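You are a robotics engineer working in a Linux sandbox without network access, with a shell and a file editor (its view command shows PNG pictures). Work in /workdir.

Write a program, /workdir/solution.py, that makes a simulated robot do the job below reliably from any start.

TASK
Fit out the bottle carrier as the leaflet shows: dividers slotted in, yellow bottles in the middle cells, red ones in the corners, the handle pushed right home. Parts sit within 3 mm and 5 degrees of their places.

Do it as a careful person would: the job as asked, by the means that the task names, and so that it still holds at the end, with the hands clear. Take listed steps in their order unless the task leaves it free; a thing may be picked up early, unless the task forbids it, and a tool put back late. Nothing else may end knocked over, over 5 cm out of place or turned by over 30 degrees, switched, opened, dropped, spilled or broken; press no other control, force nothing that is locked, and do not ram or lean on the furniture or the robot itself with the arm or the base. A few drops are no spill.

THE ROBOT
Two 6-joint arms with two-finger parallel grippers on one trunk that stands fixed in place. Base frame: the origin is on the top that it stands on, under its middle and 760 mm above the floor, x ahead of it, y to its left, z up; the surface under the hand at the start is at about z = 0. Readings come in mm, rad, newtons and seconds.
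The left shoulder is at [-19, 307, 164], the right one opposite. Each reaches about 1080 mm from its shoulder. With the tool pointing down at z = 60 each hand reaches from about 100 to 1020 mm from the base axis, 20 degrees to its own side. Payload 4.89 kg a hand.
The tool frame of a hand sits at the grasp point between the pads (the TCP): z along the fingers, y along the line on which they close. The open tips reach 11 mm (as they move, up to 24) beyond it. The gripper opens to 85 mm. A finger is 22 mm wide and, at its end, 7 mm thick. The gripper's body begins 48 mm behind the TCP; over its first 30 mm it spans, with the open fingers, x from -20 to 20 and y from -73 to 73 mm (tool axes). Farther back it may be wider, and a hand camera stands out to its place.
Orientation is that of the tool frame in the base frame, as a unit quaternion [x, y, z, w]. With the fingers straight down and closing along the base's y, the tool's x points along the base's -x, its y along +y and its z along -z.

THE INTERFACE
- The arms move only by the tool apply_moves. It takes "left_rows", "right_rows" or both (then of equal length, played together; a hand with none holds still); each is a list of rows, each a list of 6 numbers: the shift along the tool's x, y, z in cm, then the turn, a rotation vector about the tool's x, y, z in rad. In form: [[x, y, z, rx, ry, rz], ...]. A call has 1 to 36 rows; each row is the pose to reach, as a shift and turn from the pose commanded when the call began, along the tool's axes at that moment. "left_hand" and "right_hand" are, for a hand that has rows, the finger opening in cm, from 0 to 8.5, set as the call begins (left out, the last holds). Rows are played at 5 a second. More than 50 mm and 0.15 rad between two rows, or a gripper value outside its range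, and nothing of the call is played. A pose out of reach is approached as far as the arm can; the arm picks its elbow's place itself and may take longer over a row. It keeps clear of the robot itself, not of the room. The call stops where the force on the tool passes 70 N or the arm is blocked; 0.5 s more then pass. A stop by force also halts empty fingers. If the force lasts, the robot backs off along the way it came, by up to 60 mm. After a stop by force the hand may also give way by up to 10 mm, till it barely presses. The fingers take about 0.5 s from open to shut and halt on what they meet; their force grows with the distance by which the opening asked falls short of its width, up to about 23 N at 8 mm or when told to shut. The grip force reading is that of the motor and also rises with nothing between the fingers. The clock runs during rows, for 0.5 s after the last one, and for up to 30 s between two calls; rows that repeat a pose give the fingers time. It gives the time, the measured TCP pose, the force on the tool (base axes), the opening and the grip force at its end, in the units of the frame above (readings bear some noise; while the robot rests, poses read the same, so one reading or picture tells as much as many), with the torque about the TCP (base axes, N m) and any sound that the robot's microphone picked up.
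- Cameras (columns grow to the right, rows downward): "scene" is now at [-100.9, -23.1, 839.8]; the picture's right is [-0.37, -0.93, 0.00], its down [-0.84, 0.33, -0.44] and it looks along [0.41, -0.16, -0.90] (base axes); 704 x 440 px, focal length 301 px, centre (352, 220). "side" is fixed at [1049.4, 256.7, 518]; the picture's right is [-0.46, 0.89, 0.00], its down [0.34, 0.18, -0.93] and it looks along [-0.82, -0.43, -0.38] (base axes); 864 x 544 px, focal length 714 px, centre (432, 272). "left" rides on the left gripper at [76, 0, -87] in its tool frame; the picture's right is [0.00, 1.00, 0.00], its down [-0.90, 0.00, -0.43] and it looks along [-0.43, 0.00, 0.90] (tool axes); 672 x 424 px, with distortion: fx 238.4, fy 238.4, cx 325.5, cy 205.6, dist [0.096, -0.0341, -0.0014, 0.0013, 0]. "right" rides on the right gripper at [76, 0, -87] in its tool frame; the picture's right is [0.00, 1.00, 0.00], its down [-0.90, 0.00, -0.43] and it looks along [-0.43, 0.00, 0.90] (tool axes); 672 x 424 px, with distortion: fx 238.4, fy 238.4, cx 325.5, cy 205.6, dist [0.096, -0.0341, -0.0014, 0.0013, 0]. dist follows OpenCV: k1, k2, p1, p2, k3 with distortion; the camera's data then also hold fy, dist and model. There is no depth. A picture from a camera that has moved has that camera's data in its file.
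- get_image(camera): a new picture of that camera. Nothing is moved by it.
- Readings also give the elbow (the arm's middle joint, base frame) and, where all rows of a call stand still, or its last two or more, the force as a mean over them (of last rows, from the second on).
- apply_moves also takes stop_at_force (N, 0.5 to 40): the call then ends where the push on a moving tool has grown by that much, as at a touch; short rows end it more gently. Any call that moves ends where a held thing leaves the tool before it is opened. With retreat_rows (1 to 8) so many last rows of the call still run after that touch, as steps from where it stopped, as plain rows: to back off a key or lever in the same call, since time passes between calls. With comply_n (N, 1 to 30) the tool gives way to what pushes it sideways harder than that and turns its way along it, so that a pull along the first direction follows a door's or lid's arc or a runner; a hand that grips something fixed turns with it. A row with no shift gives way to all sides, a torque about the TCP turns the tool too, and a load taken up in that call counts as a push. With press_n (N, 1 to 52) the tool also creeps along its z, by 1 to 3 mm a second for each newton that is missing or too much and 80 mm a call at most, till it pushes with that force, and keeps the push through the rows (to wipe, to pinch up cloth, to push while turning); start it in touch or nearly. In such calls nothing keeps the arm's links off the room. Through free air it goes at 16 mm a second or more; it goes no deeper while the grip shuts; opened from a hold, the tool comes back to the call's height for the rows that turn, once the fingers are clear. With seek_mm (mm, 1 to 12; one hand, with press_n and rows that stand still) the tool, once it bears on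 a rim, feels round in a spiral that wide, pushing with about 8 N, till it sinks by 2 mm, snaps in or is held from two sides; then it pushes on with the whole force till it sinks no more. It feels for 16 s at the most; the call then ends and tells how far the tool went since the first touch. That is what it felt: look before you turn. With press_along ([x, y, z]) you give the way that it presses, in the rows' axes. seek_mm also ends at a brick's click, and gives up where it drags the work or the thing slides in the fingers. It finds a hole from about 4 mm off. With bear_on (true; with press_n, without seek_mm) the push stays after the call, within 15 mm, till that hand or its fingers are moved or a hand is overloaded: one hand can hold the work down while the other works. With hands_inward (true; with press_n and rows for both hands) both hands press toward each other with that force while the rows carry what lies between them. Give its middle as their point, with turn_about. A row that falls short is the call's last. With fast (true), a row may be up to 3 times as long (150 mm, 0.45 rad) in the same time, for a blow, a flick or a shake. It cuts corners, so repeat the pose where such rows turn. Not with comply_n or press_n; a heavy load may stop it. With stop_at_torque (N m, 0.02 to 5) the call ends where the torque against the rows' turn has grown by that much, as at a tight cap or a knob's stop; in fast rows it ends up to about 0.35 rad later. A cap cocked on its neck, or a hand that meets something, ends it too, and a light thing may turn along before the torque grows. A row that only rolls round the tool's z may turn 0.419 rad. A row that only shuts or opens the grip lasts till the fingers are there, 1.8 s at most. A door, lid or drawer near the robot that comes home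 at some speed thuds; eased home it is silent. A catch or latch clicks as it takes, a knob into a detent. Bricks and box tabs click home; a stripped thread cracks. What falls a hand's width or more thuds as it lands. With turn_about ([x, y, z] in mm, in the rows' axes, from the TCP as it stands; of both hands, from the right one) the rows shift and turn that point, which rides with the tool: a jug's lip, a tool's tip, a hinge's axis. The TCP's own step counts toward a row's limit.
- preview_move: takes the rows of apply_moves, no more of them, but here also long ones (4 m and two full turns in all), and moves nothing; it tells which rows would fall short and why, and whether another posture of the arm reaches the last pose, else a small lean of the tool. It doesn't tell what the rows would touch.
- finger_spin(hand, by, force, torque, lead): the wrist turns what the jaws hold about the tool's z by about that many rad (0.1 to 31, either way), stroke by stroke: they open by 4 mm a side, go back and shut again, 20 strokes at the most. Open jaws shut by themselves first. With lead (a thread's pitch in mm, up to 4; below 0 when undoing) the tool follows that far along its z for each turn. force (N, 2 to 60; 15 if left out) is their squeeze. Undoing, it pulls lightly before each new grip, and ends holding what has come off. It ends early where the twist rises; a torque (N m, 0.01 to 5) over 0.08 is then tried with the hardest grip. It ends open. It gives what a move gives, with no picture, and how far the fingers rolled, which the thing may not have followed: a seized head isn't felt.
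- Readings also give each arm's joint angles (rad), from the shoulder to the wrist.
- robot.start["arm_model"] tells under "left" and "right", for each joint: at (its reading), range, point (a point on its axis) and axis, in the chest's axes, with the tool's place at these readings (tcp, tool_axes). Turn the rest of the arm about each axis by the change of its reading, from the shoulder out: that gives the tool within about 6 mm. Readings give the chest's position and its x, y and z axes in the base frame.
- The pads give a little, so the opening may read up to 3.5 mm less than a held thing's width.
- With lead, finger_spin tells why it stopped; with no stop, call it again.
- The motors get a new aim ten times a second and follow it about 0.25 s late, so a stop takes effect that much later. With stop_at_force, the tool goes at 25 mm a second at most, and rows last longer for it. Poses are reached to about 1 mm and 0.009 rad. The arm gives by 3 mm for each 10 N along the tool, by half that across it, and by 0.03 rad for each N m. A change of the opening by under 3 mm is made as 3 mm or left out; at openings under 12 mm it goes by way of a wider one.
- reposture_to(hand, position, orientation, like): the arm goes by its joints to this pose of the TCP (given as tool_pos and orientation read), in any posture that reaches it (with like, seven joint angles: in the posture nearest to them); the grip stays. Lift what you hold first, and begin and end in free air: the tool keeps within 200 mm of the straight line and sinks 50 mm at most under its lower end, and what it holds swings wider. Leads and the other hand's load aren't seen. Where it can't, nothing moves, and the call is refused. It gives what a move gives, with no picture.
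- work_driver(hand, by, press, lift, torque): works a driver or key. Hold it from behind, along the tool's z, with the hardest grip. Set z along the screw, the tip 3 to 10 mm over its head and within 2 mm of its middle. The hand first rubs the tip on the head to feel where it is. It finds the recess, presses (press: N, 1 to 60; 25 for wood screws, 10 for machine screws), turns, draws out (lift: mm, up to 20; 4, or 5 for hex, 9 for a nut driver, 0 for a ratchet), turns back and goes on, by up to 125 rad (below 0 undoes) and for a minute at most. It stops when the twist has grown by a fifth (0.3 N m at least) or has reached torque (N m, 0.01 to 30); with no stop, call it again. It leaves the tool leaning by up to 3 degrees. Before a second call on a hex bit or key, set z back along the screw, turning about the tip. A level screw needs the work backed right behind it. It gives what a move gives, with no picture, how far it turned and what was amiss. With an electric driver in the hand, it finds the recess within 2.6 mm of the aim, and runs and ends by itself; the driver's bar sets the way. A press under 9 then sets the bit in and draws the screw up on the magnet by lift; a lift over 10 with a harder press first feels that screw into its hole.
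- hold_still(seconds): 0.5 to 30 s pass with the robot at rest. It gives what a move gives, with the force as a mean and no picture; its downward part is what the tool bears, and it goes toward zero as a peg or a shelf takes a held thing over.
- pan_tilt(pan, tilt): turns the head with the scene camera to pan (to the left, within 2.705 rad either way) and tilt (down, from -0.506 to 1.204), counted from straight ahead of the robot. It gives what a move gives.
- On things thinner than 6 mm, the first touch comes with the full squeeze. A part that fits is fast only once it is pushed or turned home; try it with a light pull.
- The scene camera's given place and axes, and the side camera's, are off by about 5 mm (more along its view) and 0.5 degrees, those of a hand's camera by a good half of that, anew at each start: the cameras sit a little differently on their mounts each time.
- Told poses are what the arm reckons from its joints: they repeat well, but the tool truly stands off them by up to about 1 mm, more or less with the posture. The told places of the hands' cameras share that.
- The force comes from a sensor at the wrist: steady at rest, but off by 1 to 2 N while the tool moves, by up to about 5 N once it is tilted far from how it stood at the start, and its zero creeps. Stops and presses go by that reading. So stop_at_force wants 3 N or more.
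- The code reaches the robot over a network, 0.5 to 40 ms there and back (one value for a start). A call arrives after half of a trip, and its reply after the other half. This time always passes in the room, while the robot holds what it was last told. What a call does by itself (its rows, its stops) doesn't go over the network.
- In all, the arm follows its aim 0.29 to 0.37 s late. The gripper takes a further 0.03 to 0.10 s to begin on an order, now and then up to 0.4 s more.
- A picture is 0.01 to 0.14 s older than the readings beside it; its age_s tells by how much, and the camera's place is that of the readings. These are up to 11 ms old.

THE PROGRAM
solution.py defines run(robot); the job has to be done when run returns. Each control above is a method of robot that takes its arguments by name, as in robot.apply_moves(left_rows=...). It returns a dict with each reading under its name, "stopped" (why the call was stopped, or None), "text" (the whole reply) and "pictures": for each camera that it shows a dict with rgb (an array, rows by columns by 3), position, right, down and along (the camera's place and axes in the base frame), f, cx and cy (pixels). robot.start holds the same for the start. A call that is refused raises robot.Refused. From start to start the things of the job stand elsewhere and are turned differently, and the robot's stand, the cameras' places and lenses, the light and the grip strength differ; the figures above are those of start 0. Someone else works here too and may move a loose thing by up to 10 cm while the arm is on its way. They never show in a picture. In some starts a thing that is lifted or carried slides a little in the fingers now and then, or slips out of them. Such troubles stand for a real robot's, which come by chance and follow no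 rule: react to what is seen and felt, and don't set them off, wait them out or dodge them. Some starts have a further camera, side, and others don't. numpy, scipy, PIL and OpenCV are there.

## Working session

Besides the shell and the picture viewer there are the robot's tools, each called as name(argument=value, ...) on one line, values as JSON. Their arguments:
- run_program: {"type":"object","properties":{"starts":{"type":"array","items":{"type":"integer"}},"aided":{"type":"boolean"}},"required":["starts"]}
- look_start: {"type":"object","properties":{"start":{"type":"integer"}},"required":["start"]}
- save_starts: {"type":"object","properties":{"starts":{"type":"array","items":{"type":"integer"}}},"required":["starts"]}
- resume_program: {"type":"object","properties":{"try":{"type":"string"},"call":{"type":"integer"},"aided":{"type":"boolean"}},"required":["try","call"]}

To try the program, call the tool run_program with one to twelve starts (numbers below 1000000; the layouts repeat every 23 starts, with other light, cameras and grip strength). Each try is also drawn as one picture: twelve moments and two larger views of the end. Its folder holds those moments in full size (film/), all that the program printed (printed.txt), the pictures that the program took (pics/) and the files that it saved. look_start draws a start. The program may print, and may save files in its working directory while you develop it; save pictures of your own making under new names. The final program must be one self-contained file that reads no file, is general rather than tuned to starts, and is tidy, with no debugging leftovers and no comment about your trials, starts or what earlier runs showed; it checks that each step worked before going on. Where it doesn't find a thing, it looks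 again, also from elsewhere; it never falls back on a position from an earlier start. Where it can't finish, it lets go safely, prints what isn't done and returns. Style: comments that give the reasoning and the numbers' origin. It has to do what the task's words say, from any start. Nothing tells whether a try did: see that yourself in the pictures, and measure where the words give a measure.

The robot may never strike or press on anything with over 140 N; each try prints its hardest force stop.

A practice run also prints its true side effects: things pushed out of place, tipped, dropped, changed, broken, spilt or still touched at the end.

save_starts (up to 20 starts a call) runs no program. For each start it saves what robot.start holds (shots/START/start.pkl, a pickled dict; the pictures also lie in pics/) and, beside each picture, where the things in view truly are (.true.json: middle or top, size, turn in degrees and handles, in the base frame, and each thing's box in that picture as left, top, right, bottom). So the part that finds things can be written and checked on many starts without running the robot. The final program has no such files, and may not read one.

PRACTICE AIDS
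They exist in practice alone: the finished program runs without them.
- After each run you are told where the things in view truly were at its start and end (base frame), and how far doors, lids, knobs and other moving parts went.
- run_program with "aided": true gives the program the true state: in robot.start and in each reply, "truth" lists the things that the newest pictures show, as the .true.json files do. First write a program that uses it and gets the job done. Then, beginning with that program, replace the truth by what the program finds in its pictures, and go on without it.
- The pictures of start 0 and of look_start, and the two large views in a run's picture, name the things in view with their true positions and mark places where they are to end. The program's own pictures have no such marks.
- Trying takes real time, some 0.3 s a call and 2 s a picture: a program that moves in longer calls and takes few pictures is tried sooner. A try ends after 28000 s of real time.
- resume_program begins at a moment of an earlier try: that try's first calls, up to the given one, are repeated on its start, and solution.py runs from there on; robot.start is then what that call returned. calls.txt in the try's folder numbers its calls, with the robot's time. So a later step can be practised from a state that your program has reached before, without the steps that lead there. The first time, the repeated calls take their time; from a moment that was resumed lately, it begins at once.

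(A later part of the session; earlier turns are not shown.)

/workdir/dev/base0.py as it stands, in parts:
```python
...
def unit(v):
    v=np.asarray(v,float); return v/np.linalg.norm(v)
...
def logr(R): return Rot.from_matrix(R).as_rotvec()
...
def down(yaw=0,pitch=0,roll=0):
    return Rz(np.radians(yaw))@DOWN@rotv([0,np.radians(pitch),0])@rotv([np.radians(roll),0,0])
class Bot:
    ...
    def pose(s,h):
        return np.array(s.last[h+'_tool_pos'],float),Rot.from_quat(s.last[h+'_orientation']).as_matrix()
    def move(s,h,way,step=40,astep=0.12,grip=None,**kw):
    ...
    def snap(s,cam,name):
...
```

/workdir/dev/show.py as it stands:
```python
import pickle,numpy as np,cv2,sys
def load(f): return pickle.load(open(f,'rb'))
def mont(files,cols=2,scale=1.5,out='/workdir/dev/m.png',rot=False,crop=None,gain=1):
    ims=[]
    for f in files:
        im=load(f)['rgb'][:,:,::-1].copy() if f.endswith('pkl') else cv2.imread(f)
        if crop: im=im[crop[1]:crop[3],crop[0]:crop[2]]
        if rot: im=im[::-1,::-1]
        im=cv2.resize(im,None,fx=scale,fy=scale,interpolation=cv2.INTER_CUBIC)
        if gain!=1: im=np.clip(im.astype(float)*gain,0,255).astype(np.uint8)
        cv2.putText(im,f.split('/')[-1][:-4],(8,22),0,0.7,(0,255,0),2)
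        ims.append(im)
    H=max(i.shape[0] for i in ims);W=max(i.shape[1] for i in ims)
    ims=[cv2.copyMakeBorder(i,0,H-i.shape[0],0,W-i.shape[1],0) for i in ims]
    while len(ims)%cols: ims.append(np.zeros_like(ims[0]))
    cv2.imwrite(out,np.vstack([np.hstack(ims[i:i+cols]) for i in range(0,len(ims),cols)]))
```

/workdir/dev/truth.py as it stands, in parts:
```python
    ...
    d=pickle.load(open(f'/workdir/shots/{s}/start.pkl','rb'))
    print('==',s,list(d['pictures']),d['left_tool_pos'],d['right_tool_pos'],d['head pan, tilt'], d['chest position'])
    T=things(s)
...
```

View /workdir/dev/m.png

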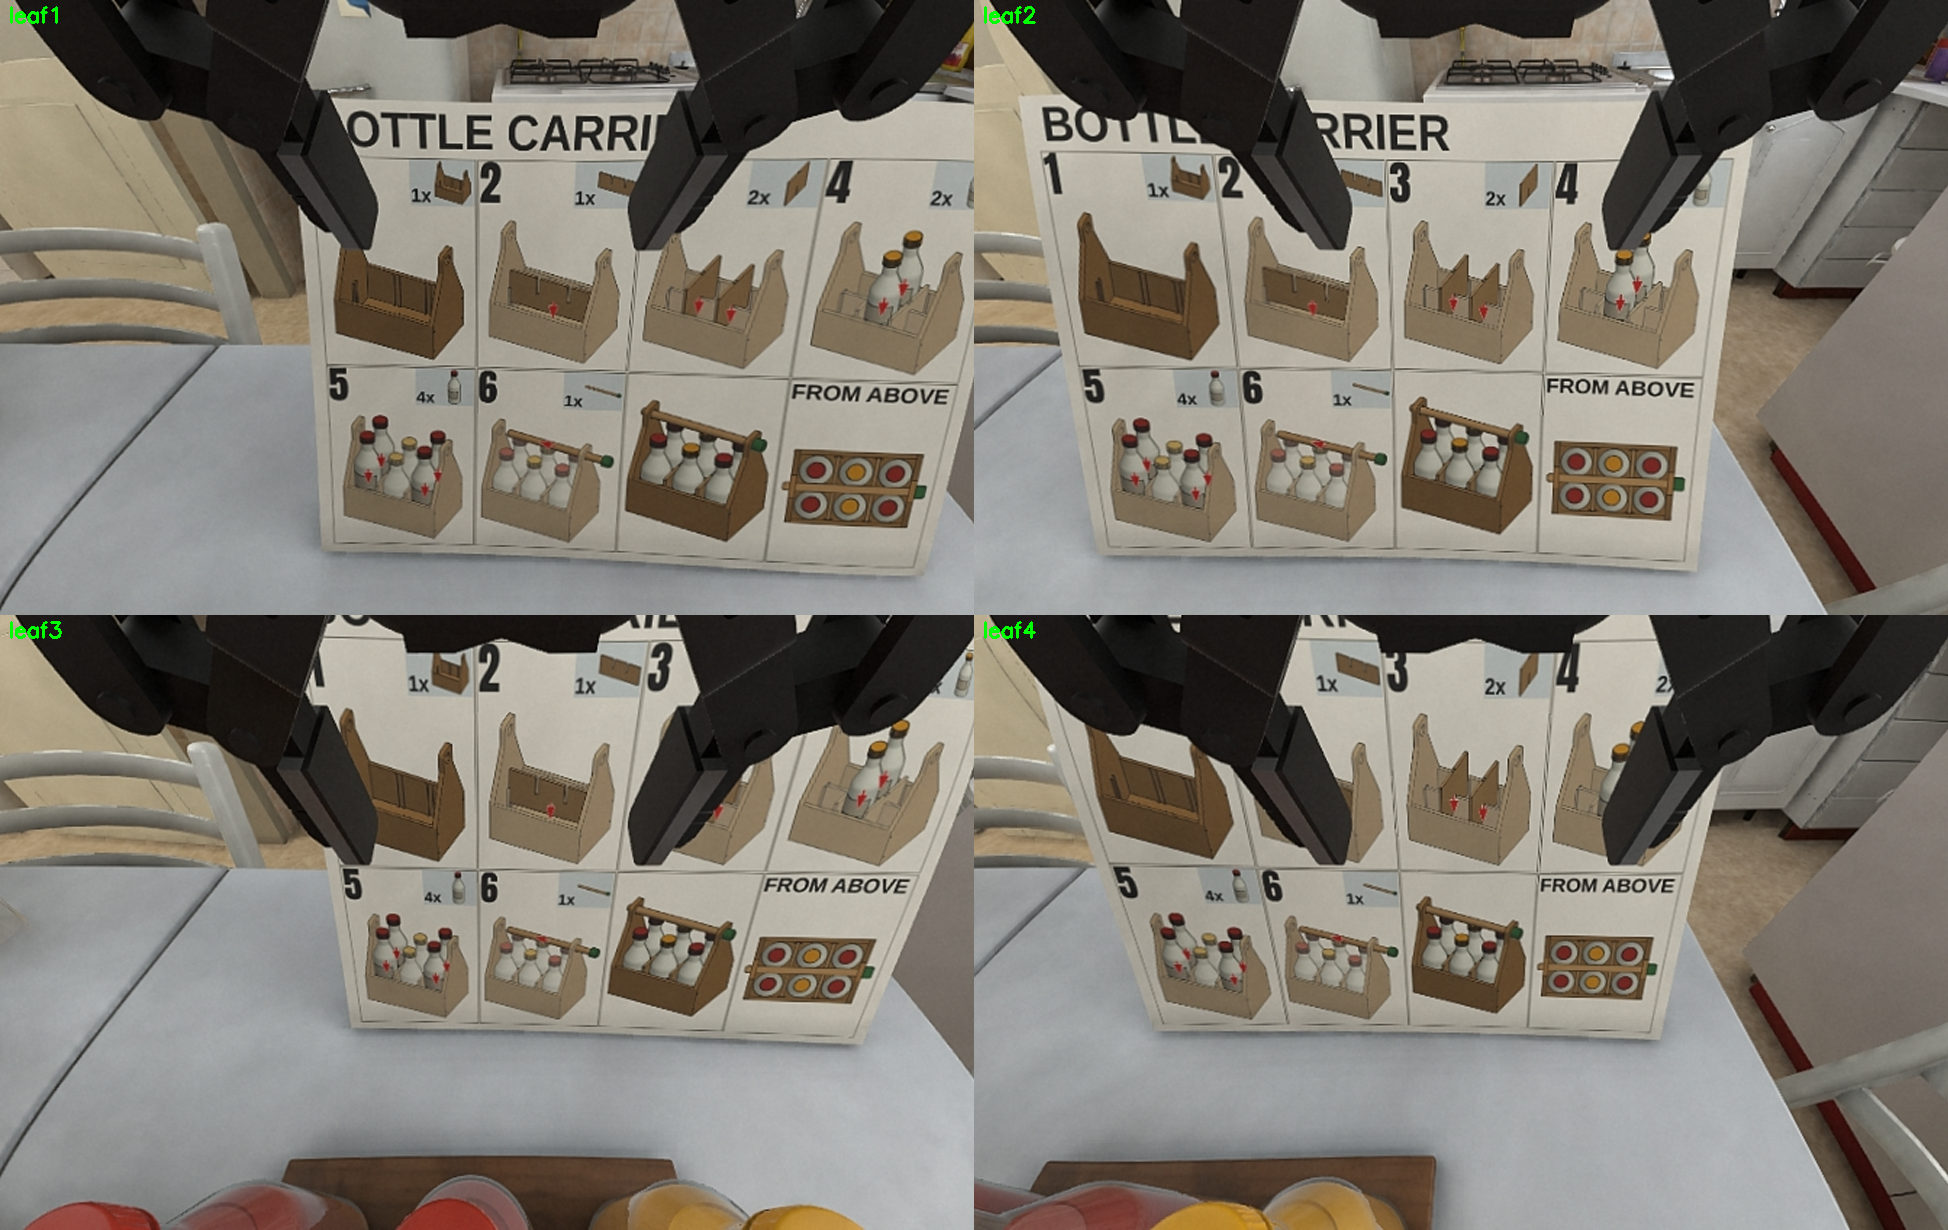

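```bash
cd /workdir/dev; python3 -c "
from show import *
mont([f'../runs/004_start9/v{i}.pkl' for i in (0,1,2,3,4,5)],rot=True,scale=1.45)
mont([f'../runs/004_start9/v{i}.pkl' for i in (6,7,8,9,11,13,14,15)],rot=True,scale=1.3,out='m2.png')"
```

```text
(no output)
```

View /workdir/dev/m.png

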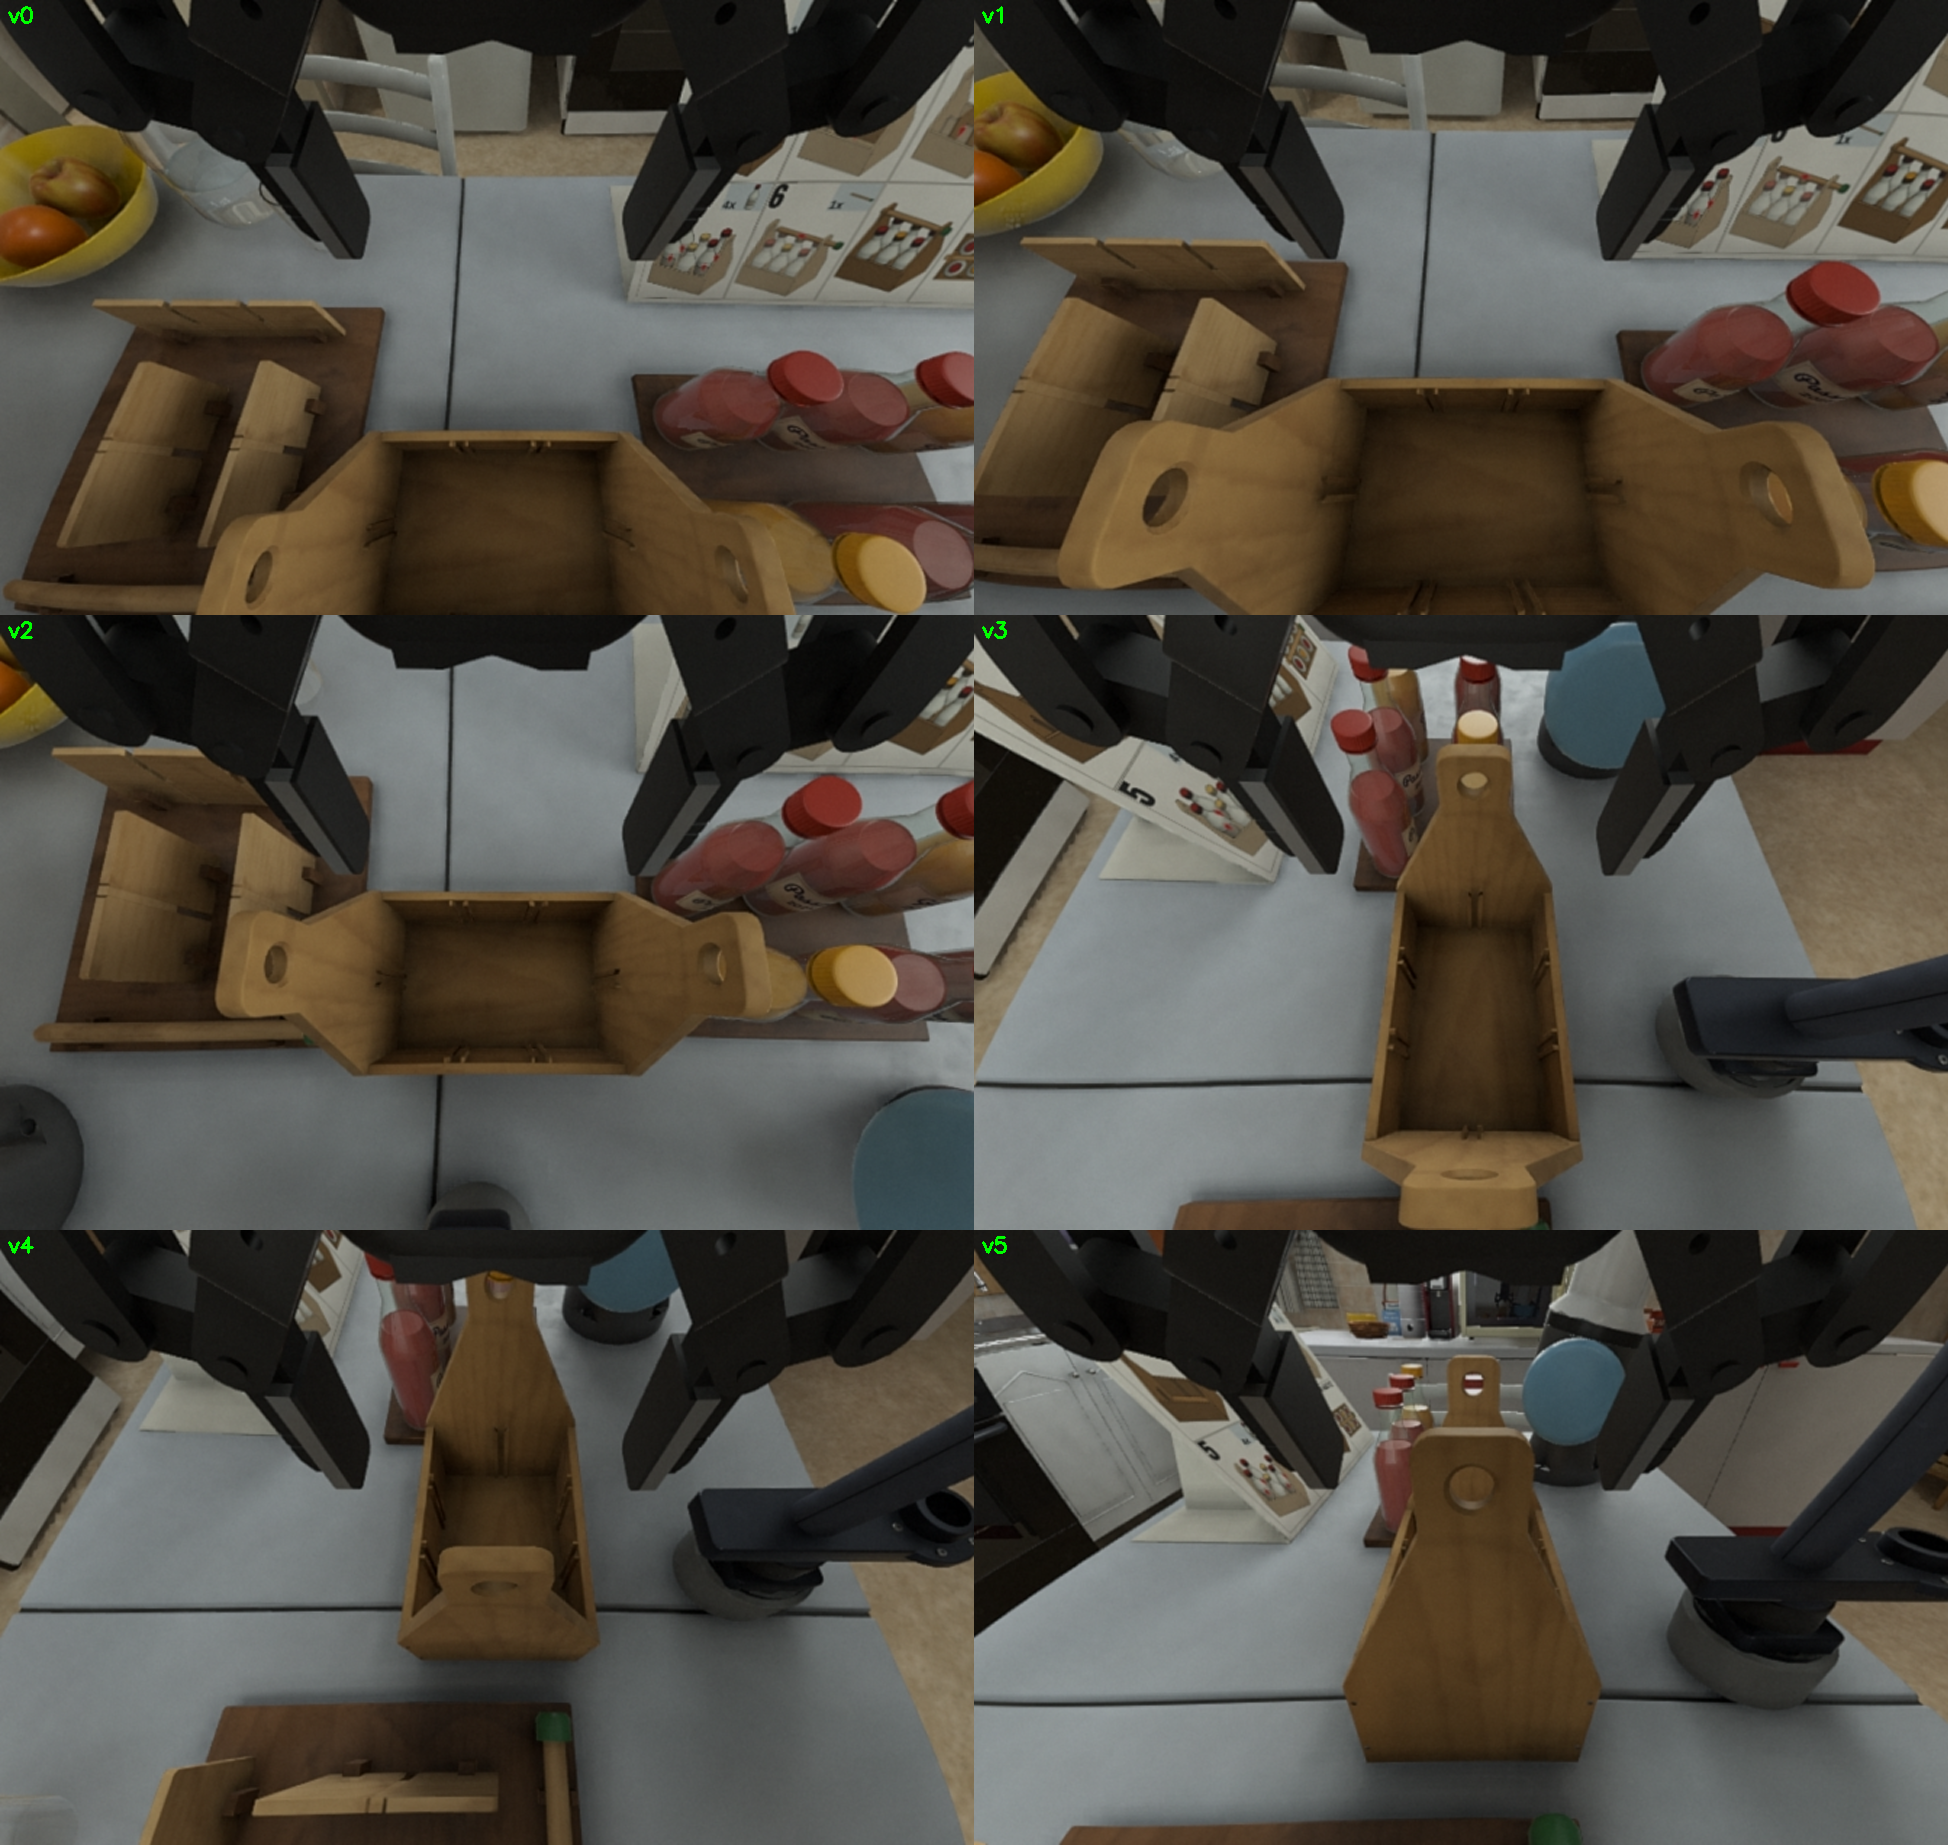

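View /workdir/dev/m2.png

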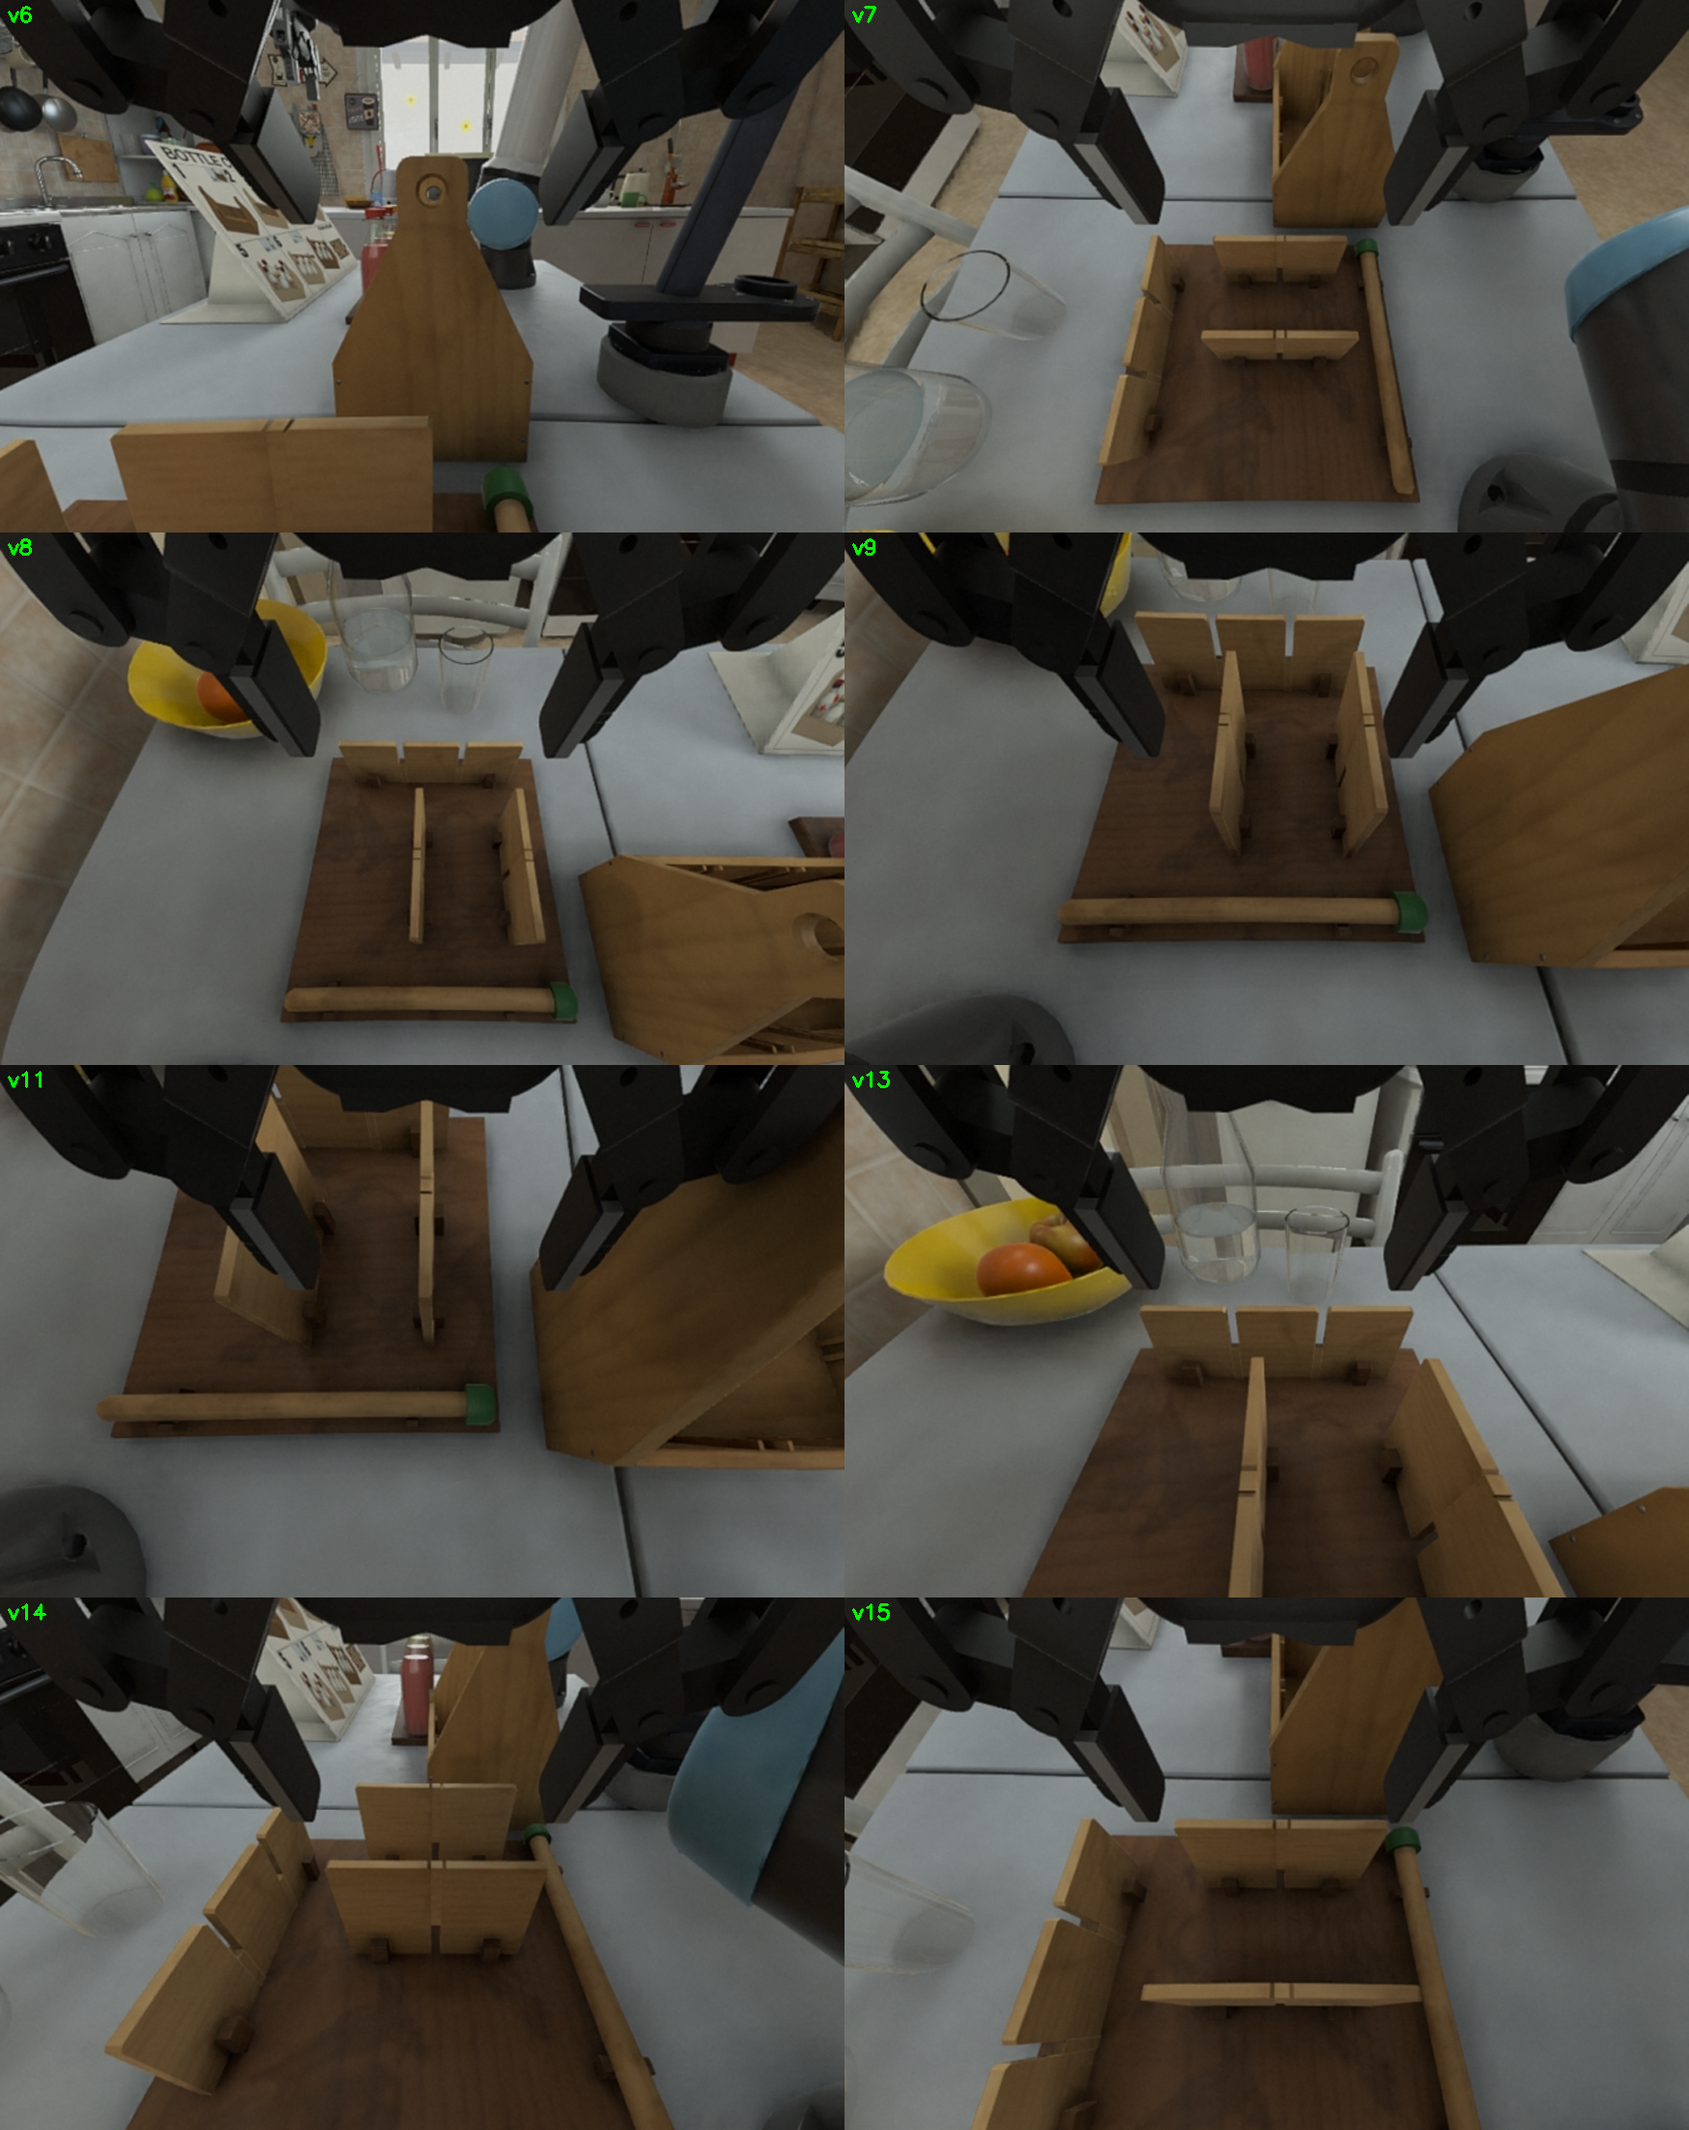

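```bash
cd /workdir/dev; cat > geo.py <<'E'
import numpy as np,cv2,pickle
from scipy.spatial.transform import Rotation as Rot
def load(f): return pickle.load(open(f,'rb'))
def camR(p): return np.array([p['right'],p['down'],p['along']]).T
def proj(p,X,cal=None):
    R=camR(p); c=np.array(p['position'],float)
    if cal is not None:
        c=c+R@cal[:3]; R=R@Rot.from_rotvec(cal[3:6]).as_matrix()
    Y=(np.asarray(X,float)-c)@R
    x=Y[...,0]/Y[...,2]; y=Y[...,1]/Y[...,2]
    k1,k2,p1,p2,k3=p.get('dist',np.zeros(5))
    r2=x*x+y*y; g=1+k1*r2+k2*r2**2+k3*r2**3
    xd=x*g+2*p1*x*y+p2*(r2+2*x*x); yd=y*g+p1*(r2+2*y*y)+2*p2*x*y
    bad=(Y[...,2]<=1)|(r2>2.6)
    uv=np.stack([p['f']*xd+p['cx'],p.get('fy',p['f'])*yd+p['cy']],-1)
    uv[bad]=-1e3
    return uv
def rect(p,o,a,b,ar,br,s=4,cal=None,gain=1.6,grid=10):
    A=np.arange(ar[0],ar[1],1/s);B=np.arange(br[1],br[0],-1/s)
    X=np.array(o,float)+A[None,:,None]*np.array(a,float)+B[:,None,None]*np.array(b,float)
    uv=proj(p,X,cal).astype(np.float32)
    im=cv2.remap(p['rgb'][:,:,::-1].copy(),uv[...,0],uv[...,1],cv2.INTER_CUBIC)
    im=np.clip(im*float(gain),0,255).astype(np.uint8)
    for x in range(int(np.ceil(ar[0]/grid))*grid,int(ar[1]),grid):
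        for y in range(int(np.ceil(br[0]/grid))*grid,int(br[1])+1,grid):
            cv2.circle(im,(int((x-ar[0])*s),int((br[1]-y)*s)),1,(255,255,0),-1)
        if x%(2*grid)==0: cv2.putText(im,str(x),(int((x-ar[0])*s)-8,im.shape[0]-4),0,.4,(0,255,0),1)
    for y in range(int(np.ceil(br[0]/grid))*grid,int(br[1]),grid):
        if y%(2*grid)==0: cv2.putText(im,str(y),(2,int((br[1]-y)*s)+4),0,.4,(0,255,0),1)
    return im
E
python3 - <<'E'
from geo import *
V=[load(f'../runs/004_start9/v{i}.pkl') for i in range(16)]
a=rect(V[5],[225,-17+106,0],[-1,0,0],[0,0,1],(-80,80),(-5,230))
b=rect(V[4],[225,-17-96,0],[-1,0,0],[0,0,1],(-80,80),(-5,230))
c=rect(V[3],[225,-17-96,0],[-1,0,0],[0,0,1],(-80,80),(-5,230))
d=rect(V[2],[225,-17,90],[0,-1,0],[1,0,0],(-120,120),(-80,80))
e=rect(V[3],[225,-17,90],[0,-1,0],[1,0,0],(-120,120),(-80,80))
cv2.imwrite('m.png',np.vstack([np.hstack([a,b,c]),np.hstack([d,e])]))
E
```

```text
(no output)
```

View /workdir/dev/m.png

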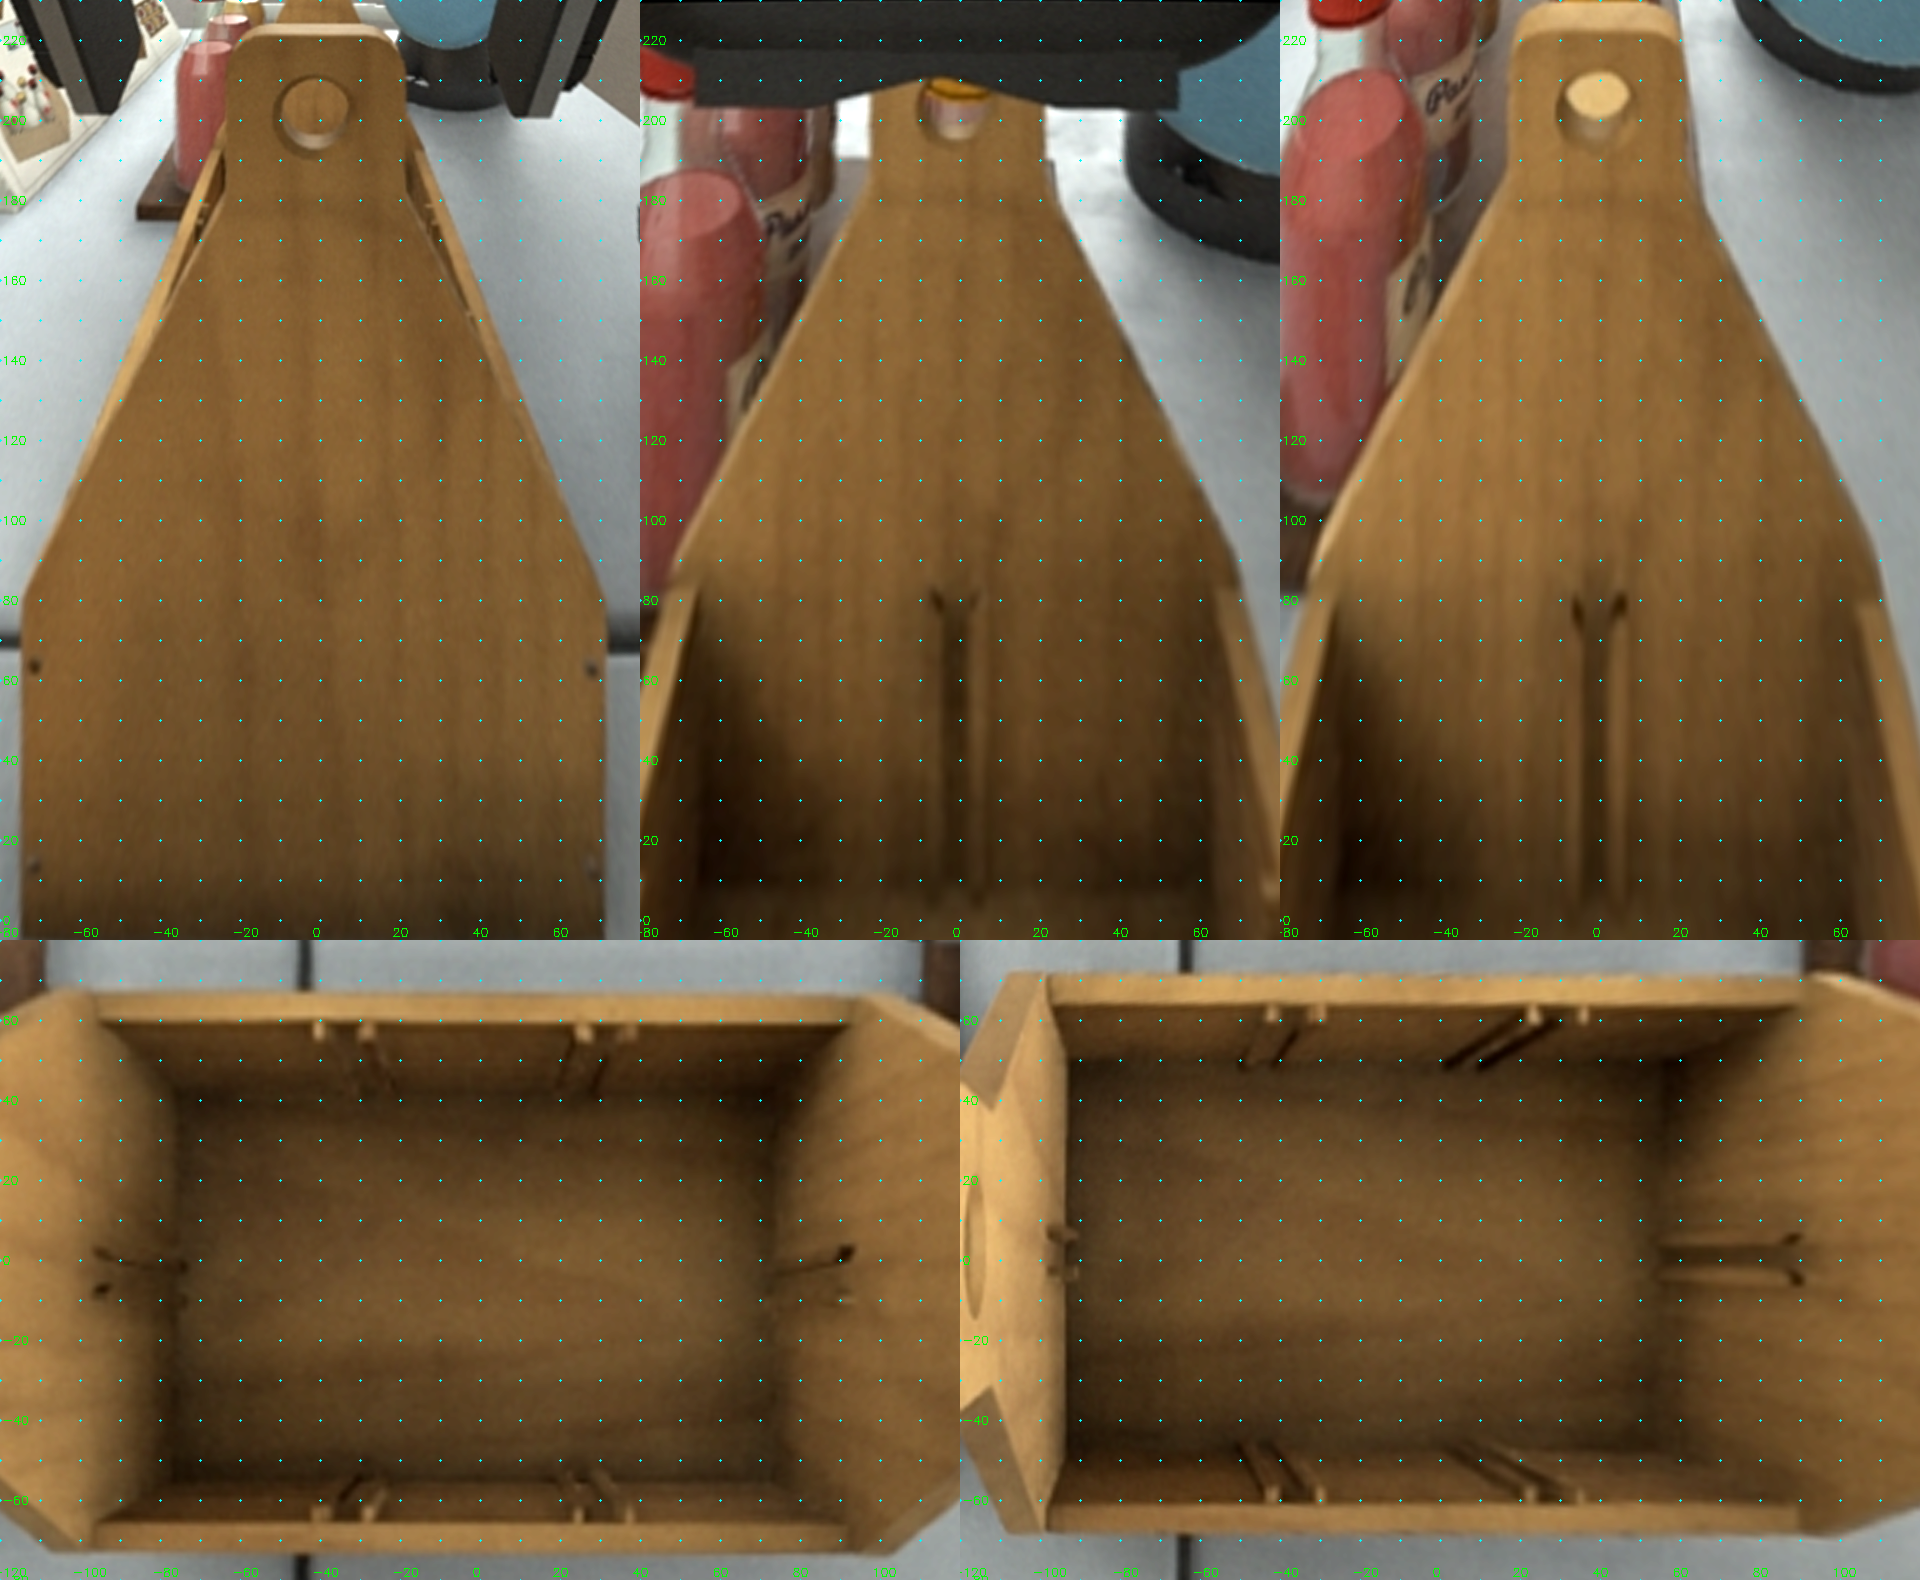

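```bash
cd /workdir; cat dev/base0.py > solution.py; cat >> solution.py <<'E'
def look(c,target,up=(0,0,1)):
    """tool pose for camera at c looking at target; tool -x/+z side is 'up' in the world"""
    a=unit(np.array(target,float)-c); d=unit(np.array(up,float)-a*np.dot(up,a)); r=np.cross(d,a)
    Rc=np.array([r,d,a]).T
    Rm=np.array([[0,1,0],[-0.9026,0,-0.4304],[-0.4304,0,0.9026]]).T
    R=Rc@Rm.T
    return np.array(c,float)-R@np.array([76,0,-87.]),R
def run(robot):
    b=Bot(robot)
    def precise(h):
        p=b.snap(h,'tmp'); Rc=np.array([p['right'],p['down'],p['along']]).T
        Rm=np.array([[0,1,0],[-0.9026,0,-0.4304],[-0.4304,0,0.9026]]).T
        print('   cam-derived rot err',np.round(logr(Rc@Rm.T@b.cmd[h][1].T),4),'cam in tool',b.cmd[h][1].T@(p['position']-b.pose(h)[0]))
    precise('left');precise('right')
    # right hand looks along +y at the left gripper
    b.move('left',[((480,60,330),down(0))])
    b.move('right',[((480,-330,420),down(0)),((480,-260,400),down(90)),((480,-150,430),down(90,-55))])
    b.snap('right','g0'); print(b.pose('left'))
    P=[b.pose('left')]
    b.move('left',[((480,60,330),down(0))]*4,grip=6); b.snap('right','g1');b.snap('left','h6');P.append(b.pose('left'))
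    b.move('left',[((480,60,330),down(90))]); b.snap('right','g2');P.append(b.pose('left'))
    b.move('left',[((480,60,330),down(90))]*4,grip=30); b.snap('right','g3');b.snap('left','h30');P.append(b.pose('left'))
    b.move('left',[((480,60,330),down(90))]*4,grip=85); b.snap('right','g4');P.append(b.pose('left'))
    b.move('left',[((480,60,330),down(-90))]*4,grip=0); b.snap('right','g5');b.snap('left','h0');P.append(b.pose('left'))
    pickle.dump(P,open('P.pkl','wb'))
    b.move('left',[((480,160,330),down(-90))]*2,grip=85)
    b.move('right',[((480,-260,400),down(90)),((480,-300,450),down(0))])
    for d in [(0,0,0),(0,0,0),(.5,0,0),(1,0,0),(1,1,0),(0,0,0),(0,0,-1),(0,0,-30),(0,0,-60),(0,0,0),(-.5,-.5,0)]:
        b.move('left',[(np.array((300,0,300.))+d,down(-90))])
    precise('left')
    for a in (0.2,0.4,0.6,0):
        b.move('left',[((300,0,300.),down(-90+a,a))]); precise('left')
    # bottle profile
    b.move('left',[((420,0,300.),down(-90)),((400,-60,170),down(-135,-45))]); b.snap('left','b0')
    b.move('left',[((380,-120,210),down(-135,-40))]); b.snap('left','b1')
    b.move('left',[((380,-120,300),down(-90,0)),((300,-260,260),down(-90,0))]); b.snap('left','b2')
    b.move('left',[((380,-60,300),down(-90,0))])
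    for i,(pan,tilt) in enumerate([(0,1.204),(0,0.9)]):
        r=robot.pan_tilt(pan=pan,tilt=tilt); print(r.keys(), list(r.get('pictures',{}))); b.snap('scene',f's{i}')
E
```

```text
(no output)
```

run_program(starts=[9], aided=false)

```text
start 9: the program ran to its end; ended at 58 s after 51 calls; force stops 0; side effects: none; picture: runs/005_start9/film.png
truly, at the start (base frame, mm): long divider middle [410.0, 253.0, 52.0], turned -90.0 degrees; short divider middle [287.0, 263.0, 60.0], turned 0.0 degrees; short divider middle [287.0, 173.0, 60.0], turned 0.0 degrees; carrier handle middle [183.0, 252.0, 31.0], turned 180.0 degrees; small red bottle middle [317.0, -287.0, 97.0], turned -107.0 degrees; small yellow bottle middle [317.0, -375.0, 97.0], turned -90.0 degrees; small red bottle middle [317.0, -199.0, 97.0], turned -73.0 degrees; small red bottle middle [223.0, -375.0, 97.0], turned -107.0 degrees; small yellow bottle middle [223.0, -199.0, 97.0], turned -90.0 degrees; small red bottle middle [223.0, -287.0, 97.0], turned -73.0 degrees; bottle carrier leaflet middle [549.0, -383.0, 133.0], turned -91.0 degrees; water carafe middle [610.0, 328.0, 105.0], turned 180.0 degrees; glass middle [558.0, 212.0, 45.0], turned 167.0 degrees; bottle board middle [270.0, -287.0, 7.0], turned -90.0 degrees; divider board middle [305.0, 253.0, 19.0], turned -90.0 degrees
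truly, at the end (base frame, mm): long divider middle [410.0, 253.0, 52.0], turned -90.0 degrees; short divider middle [287.0, 263.0, 60.0], turned 0.0 degrees; short divider middle [287.0, 173.0, 60.0], turned 0.0 degrees; carrier handle middle [183.0, 252.0, 31.0], turned 180.0 degrees; small red bottle middle [317.0, -287.0, 97.0], turned -107.0 degrees; small yellow bottle middle [317.0, -375.0, 97.0], turned -90.0 degrees; small red bottle middle [317.0, -199.0, 97.0], turned -73.0 degrees; small red bottle middle [223.0, -375.0, 97.0], turned -107.0 degrees; small yellow bottle middle [223.0, -199.0, 97.0], turned -90.0 degrees; small red bottle middle [223.0, -287.0, 97.0], turned -73.0 degrees; bottle carrier middle [225.0, -17.0, 110.0], turned -90.0 degrees; bottle carrier leaflet middle [549.0, -383.0, 133.0], turned -91.0 degrees; bottle board middle [270.0, -287.0, 7.0], turned -90.0 degrees; glass middle [558.0, 212.0, 45.0], turned 167.0 degrees; divider board middle [305.0, 253.0, 19.0], turned -90.0 degrees
e-14 -8.74000000e+01]
left t 42.5 cmd [300.   0. 300.] err [-0.1  0.3  0.1] [-0.0007 -0.     -0.0035] F [0.1, 0.1, 0.3] w 85.3 q [0.771, -0.058, 0.0, 1.745, 1.686, 1.573, -0.799] None []
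   cam-derived rot err [ 0.0012  0.0008 -0.0039] cam in tool [ 7.59073034e+01 -3.61049253e-02 -8.77355686e+01]
left t 43.5 cmd [300.   0. 300.] err [-0.2  0.1  0.1] [-0.0013 -0.      0.0015] F [0.2, 0.1, 0.0] w 85.3 q [0.773, -0.054, 0.0, 1.742, 1.684, 1.574, -0.789] None []
   cam-derived rot err [0.0006 0.0006 0.0015] cam in tool [ 75.71627557  -0.17569029 -87.57353908]
left t 44.4 cmd [300.   0. 300.] err [-0.2  0.1  0.1] [-0.0048 -0.0001 -0.002 ] F [0.2, 0.2, 0.0] w 85.3 q [0.773, -0.054, 0.0, 1.742, 1.684, 1.574, -0.789] None []
   cam-derived rot err [-0.003   0.0005 -0.002 ] cam in tool [ 7.60216587e+01  8.64693686e-02 -8.73087048e+01]
left t 45.3 cmd [300.   0. 300.] err [-0.3  0.2 -0.1] [-0.0028 -0.     -0.    ] F [0.2, -0.1, -0.1] w 85.3 q [0.77, -0.059, 0.0, 1.749, 1.691, 1.569, -0.801] None []
   cam-derived rot err [-0.0011  0.001  -0.0003] cam in tool [ 76.   -0.1 -87.3]
left t 48.6 cmd [400. -60. 170.] err [ 0.2 -0.3  0.8] [-0.0025  0.0023 -0.0006] F [0.7, -0.6, 0.7] w 85.3 q [0.429, 0.319, 0.0, 1.766, 1.749, 0.845, -2.056] None []
left t 49.8 cmd [ 380. -120.  210.] err [-0.5  0.3  0.3] [ 0.0045 -0.0028 -0.0023] F [0.6, -0.5, 0.2] w 85.3 q [0.565, 0.321, 0.0, 1.651, 1.789, 0.899, -1.857] None []
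left t 53.3 cmd [ 300. -260.  260.] err [-0.5 -0.1  0.3] [0.     0.     0.0028] F [0.4, 0.1, 0.4] w 85.3 q [1.045, 0.536, 0.0, 1.103, 1.639, 1.571, -0.524] None []
left t 55.2 cmd [380. -60. 300.] err [-0.1  0.2  0.6] [-0.0057 -0.      0.0014] F [0.0, -0.2, 0.0] w 85.3 q [0.747, 0.166, 0.0, 1.51, 1.679, 1.566, -0.822] None []
dict_keys(['stopped', 'text', 't', 'left_tool_pos', 'left_orientation', 'left_force', 'left_torque', 'left_width', 'left_grip_force', 'left_joint angles', 'left_elbow', 'right_tool_pos', 'right_orientation', 'right_force', 'right_torque', 'right_width', 'right_grip_force', 'right_joint angles', 'right_elbow', 'chest position', 'chest axes', 'head pan, tilt', 'pictures']) []
dict_keys(['stopped', 'text', 't', 'left_tool_pos', 'left_orientation', 'left_force', 'left_torque', 'left_width', 'left_grip_force', 'left_joint angles', 'left_elbow', 'right_tool_pos', 'right_orientation', 'right_force', 'right_torque', 'right_width', 'right_grip_force', 'right_joint angles', 'right_elbow', 'chest position', 'chest axes', 'head pan, tilt', 'pictures']) []
```

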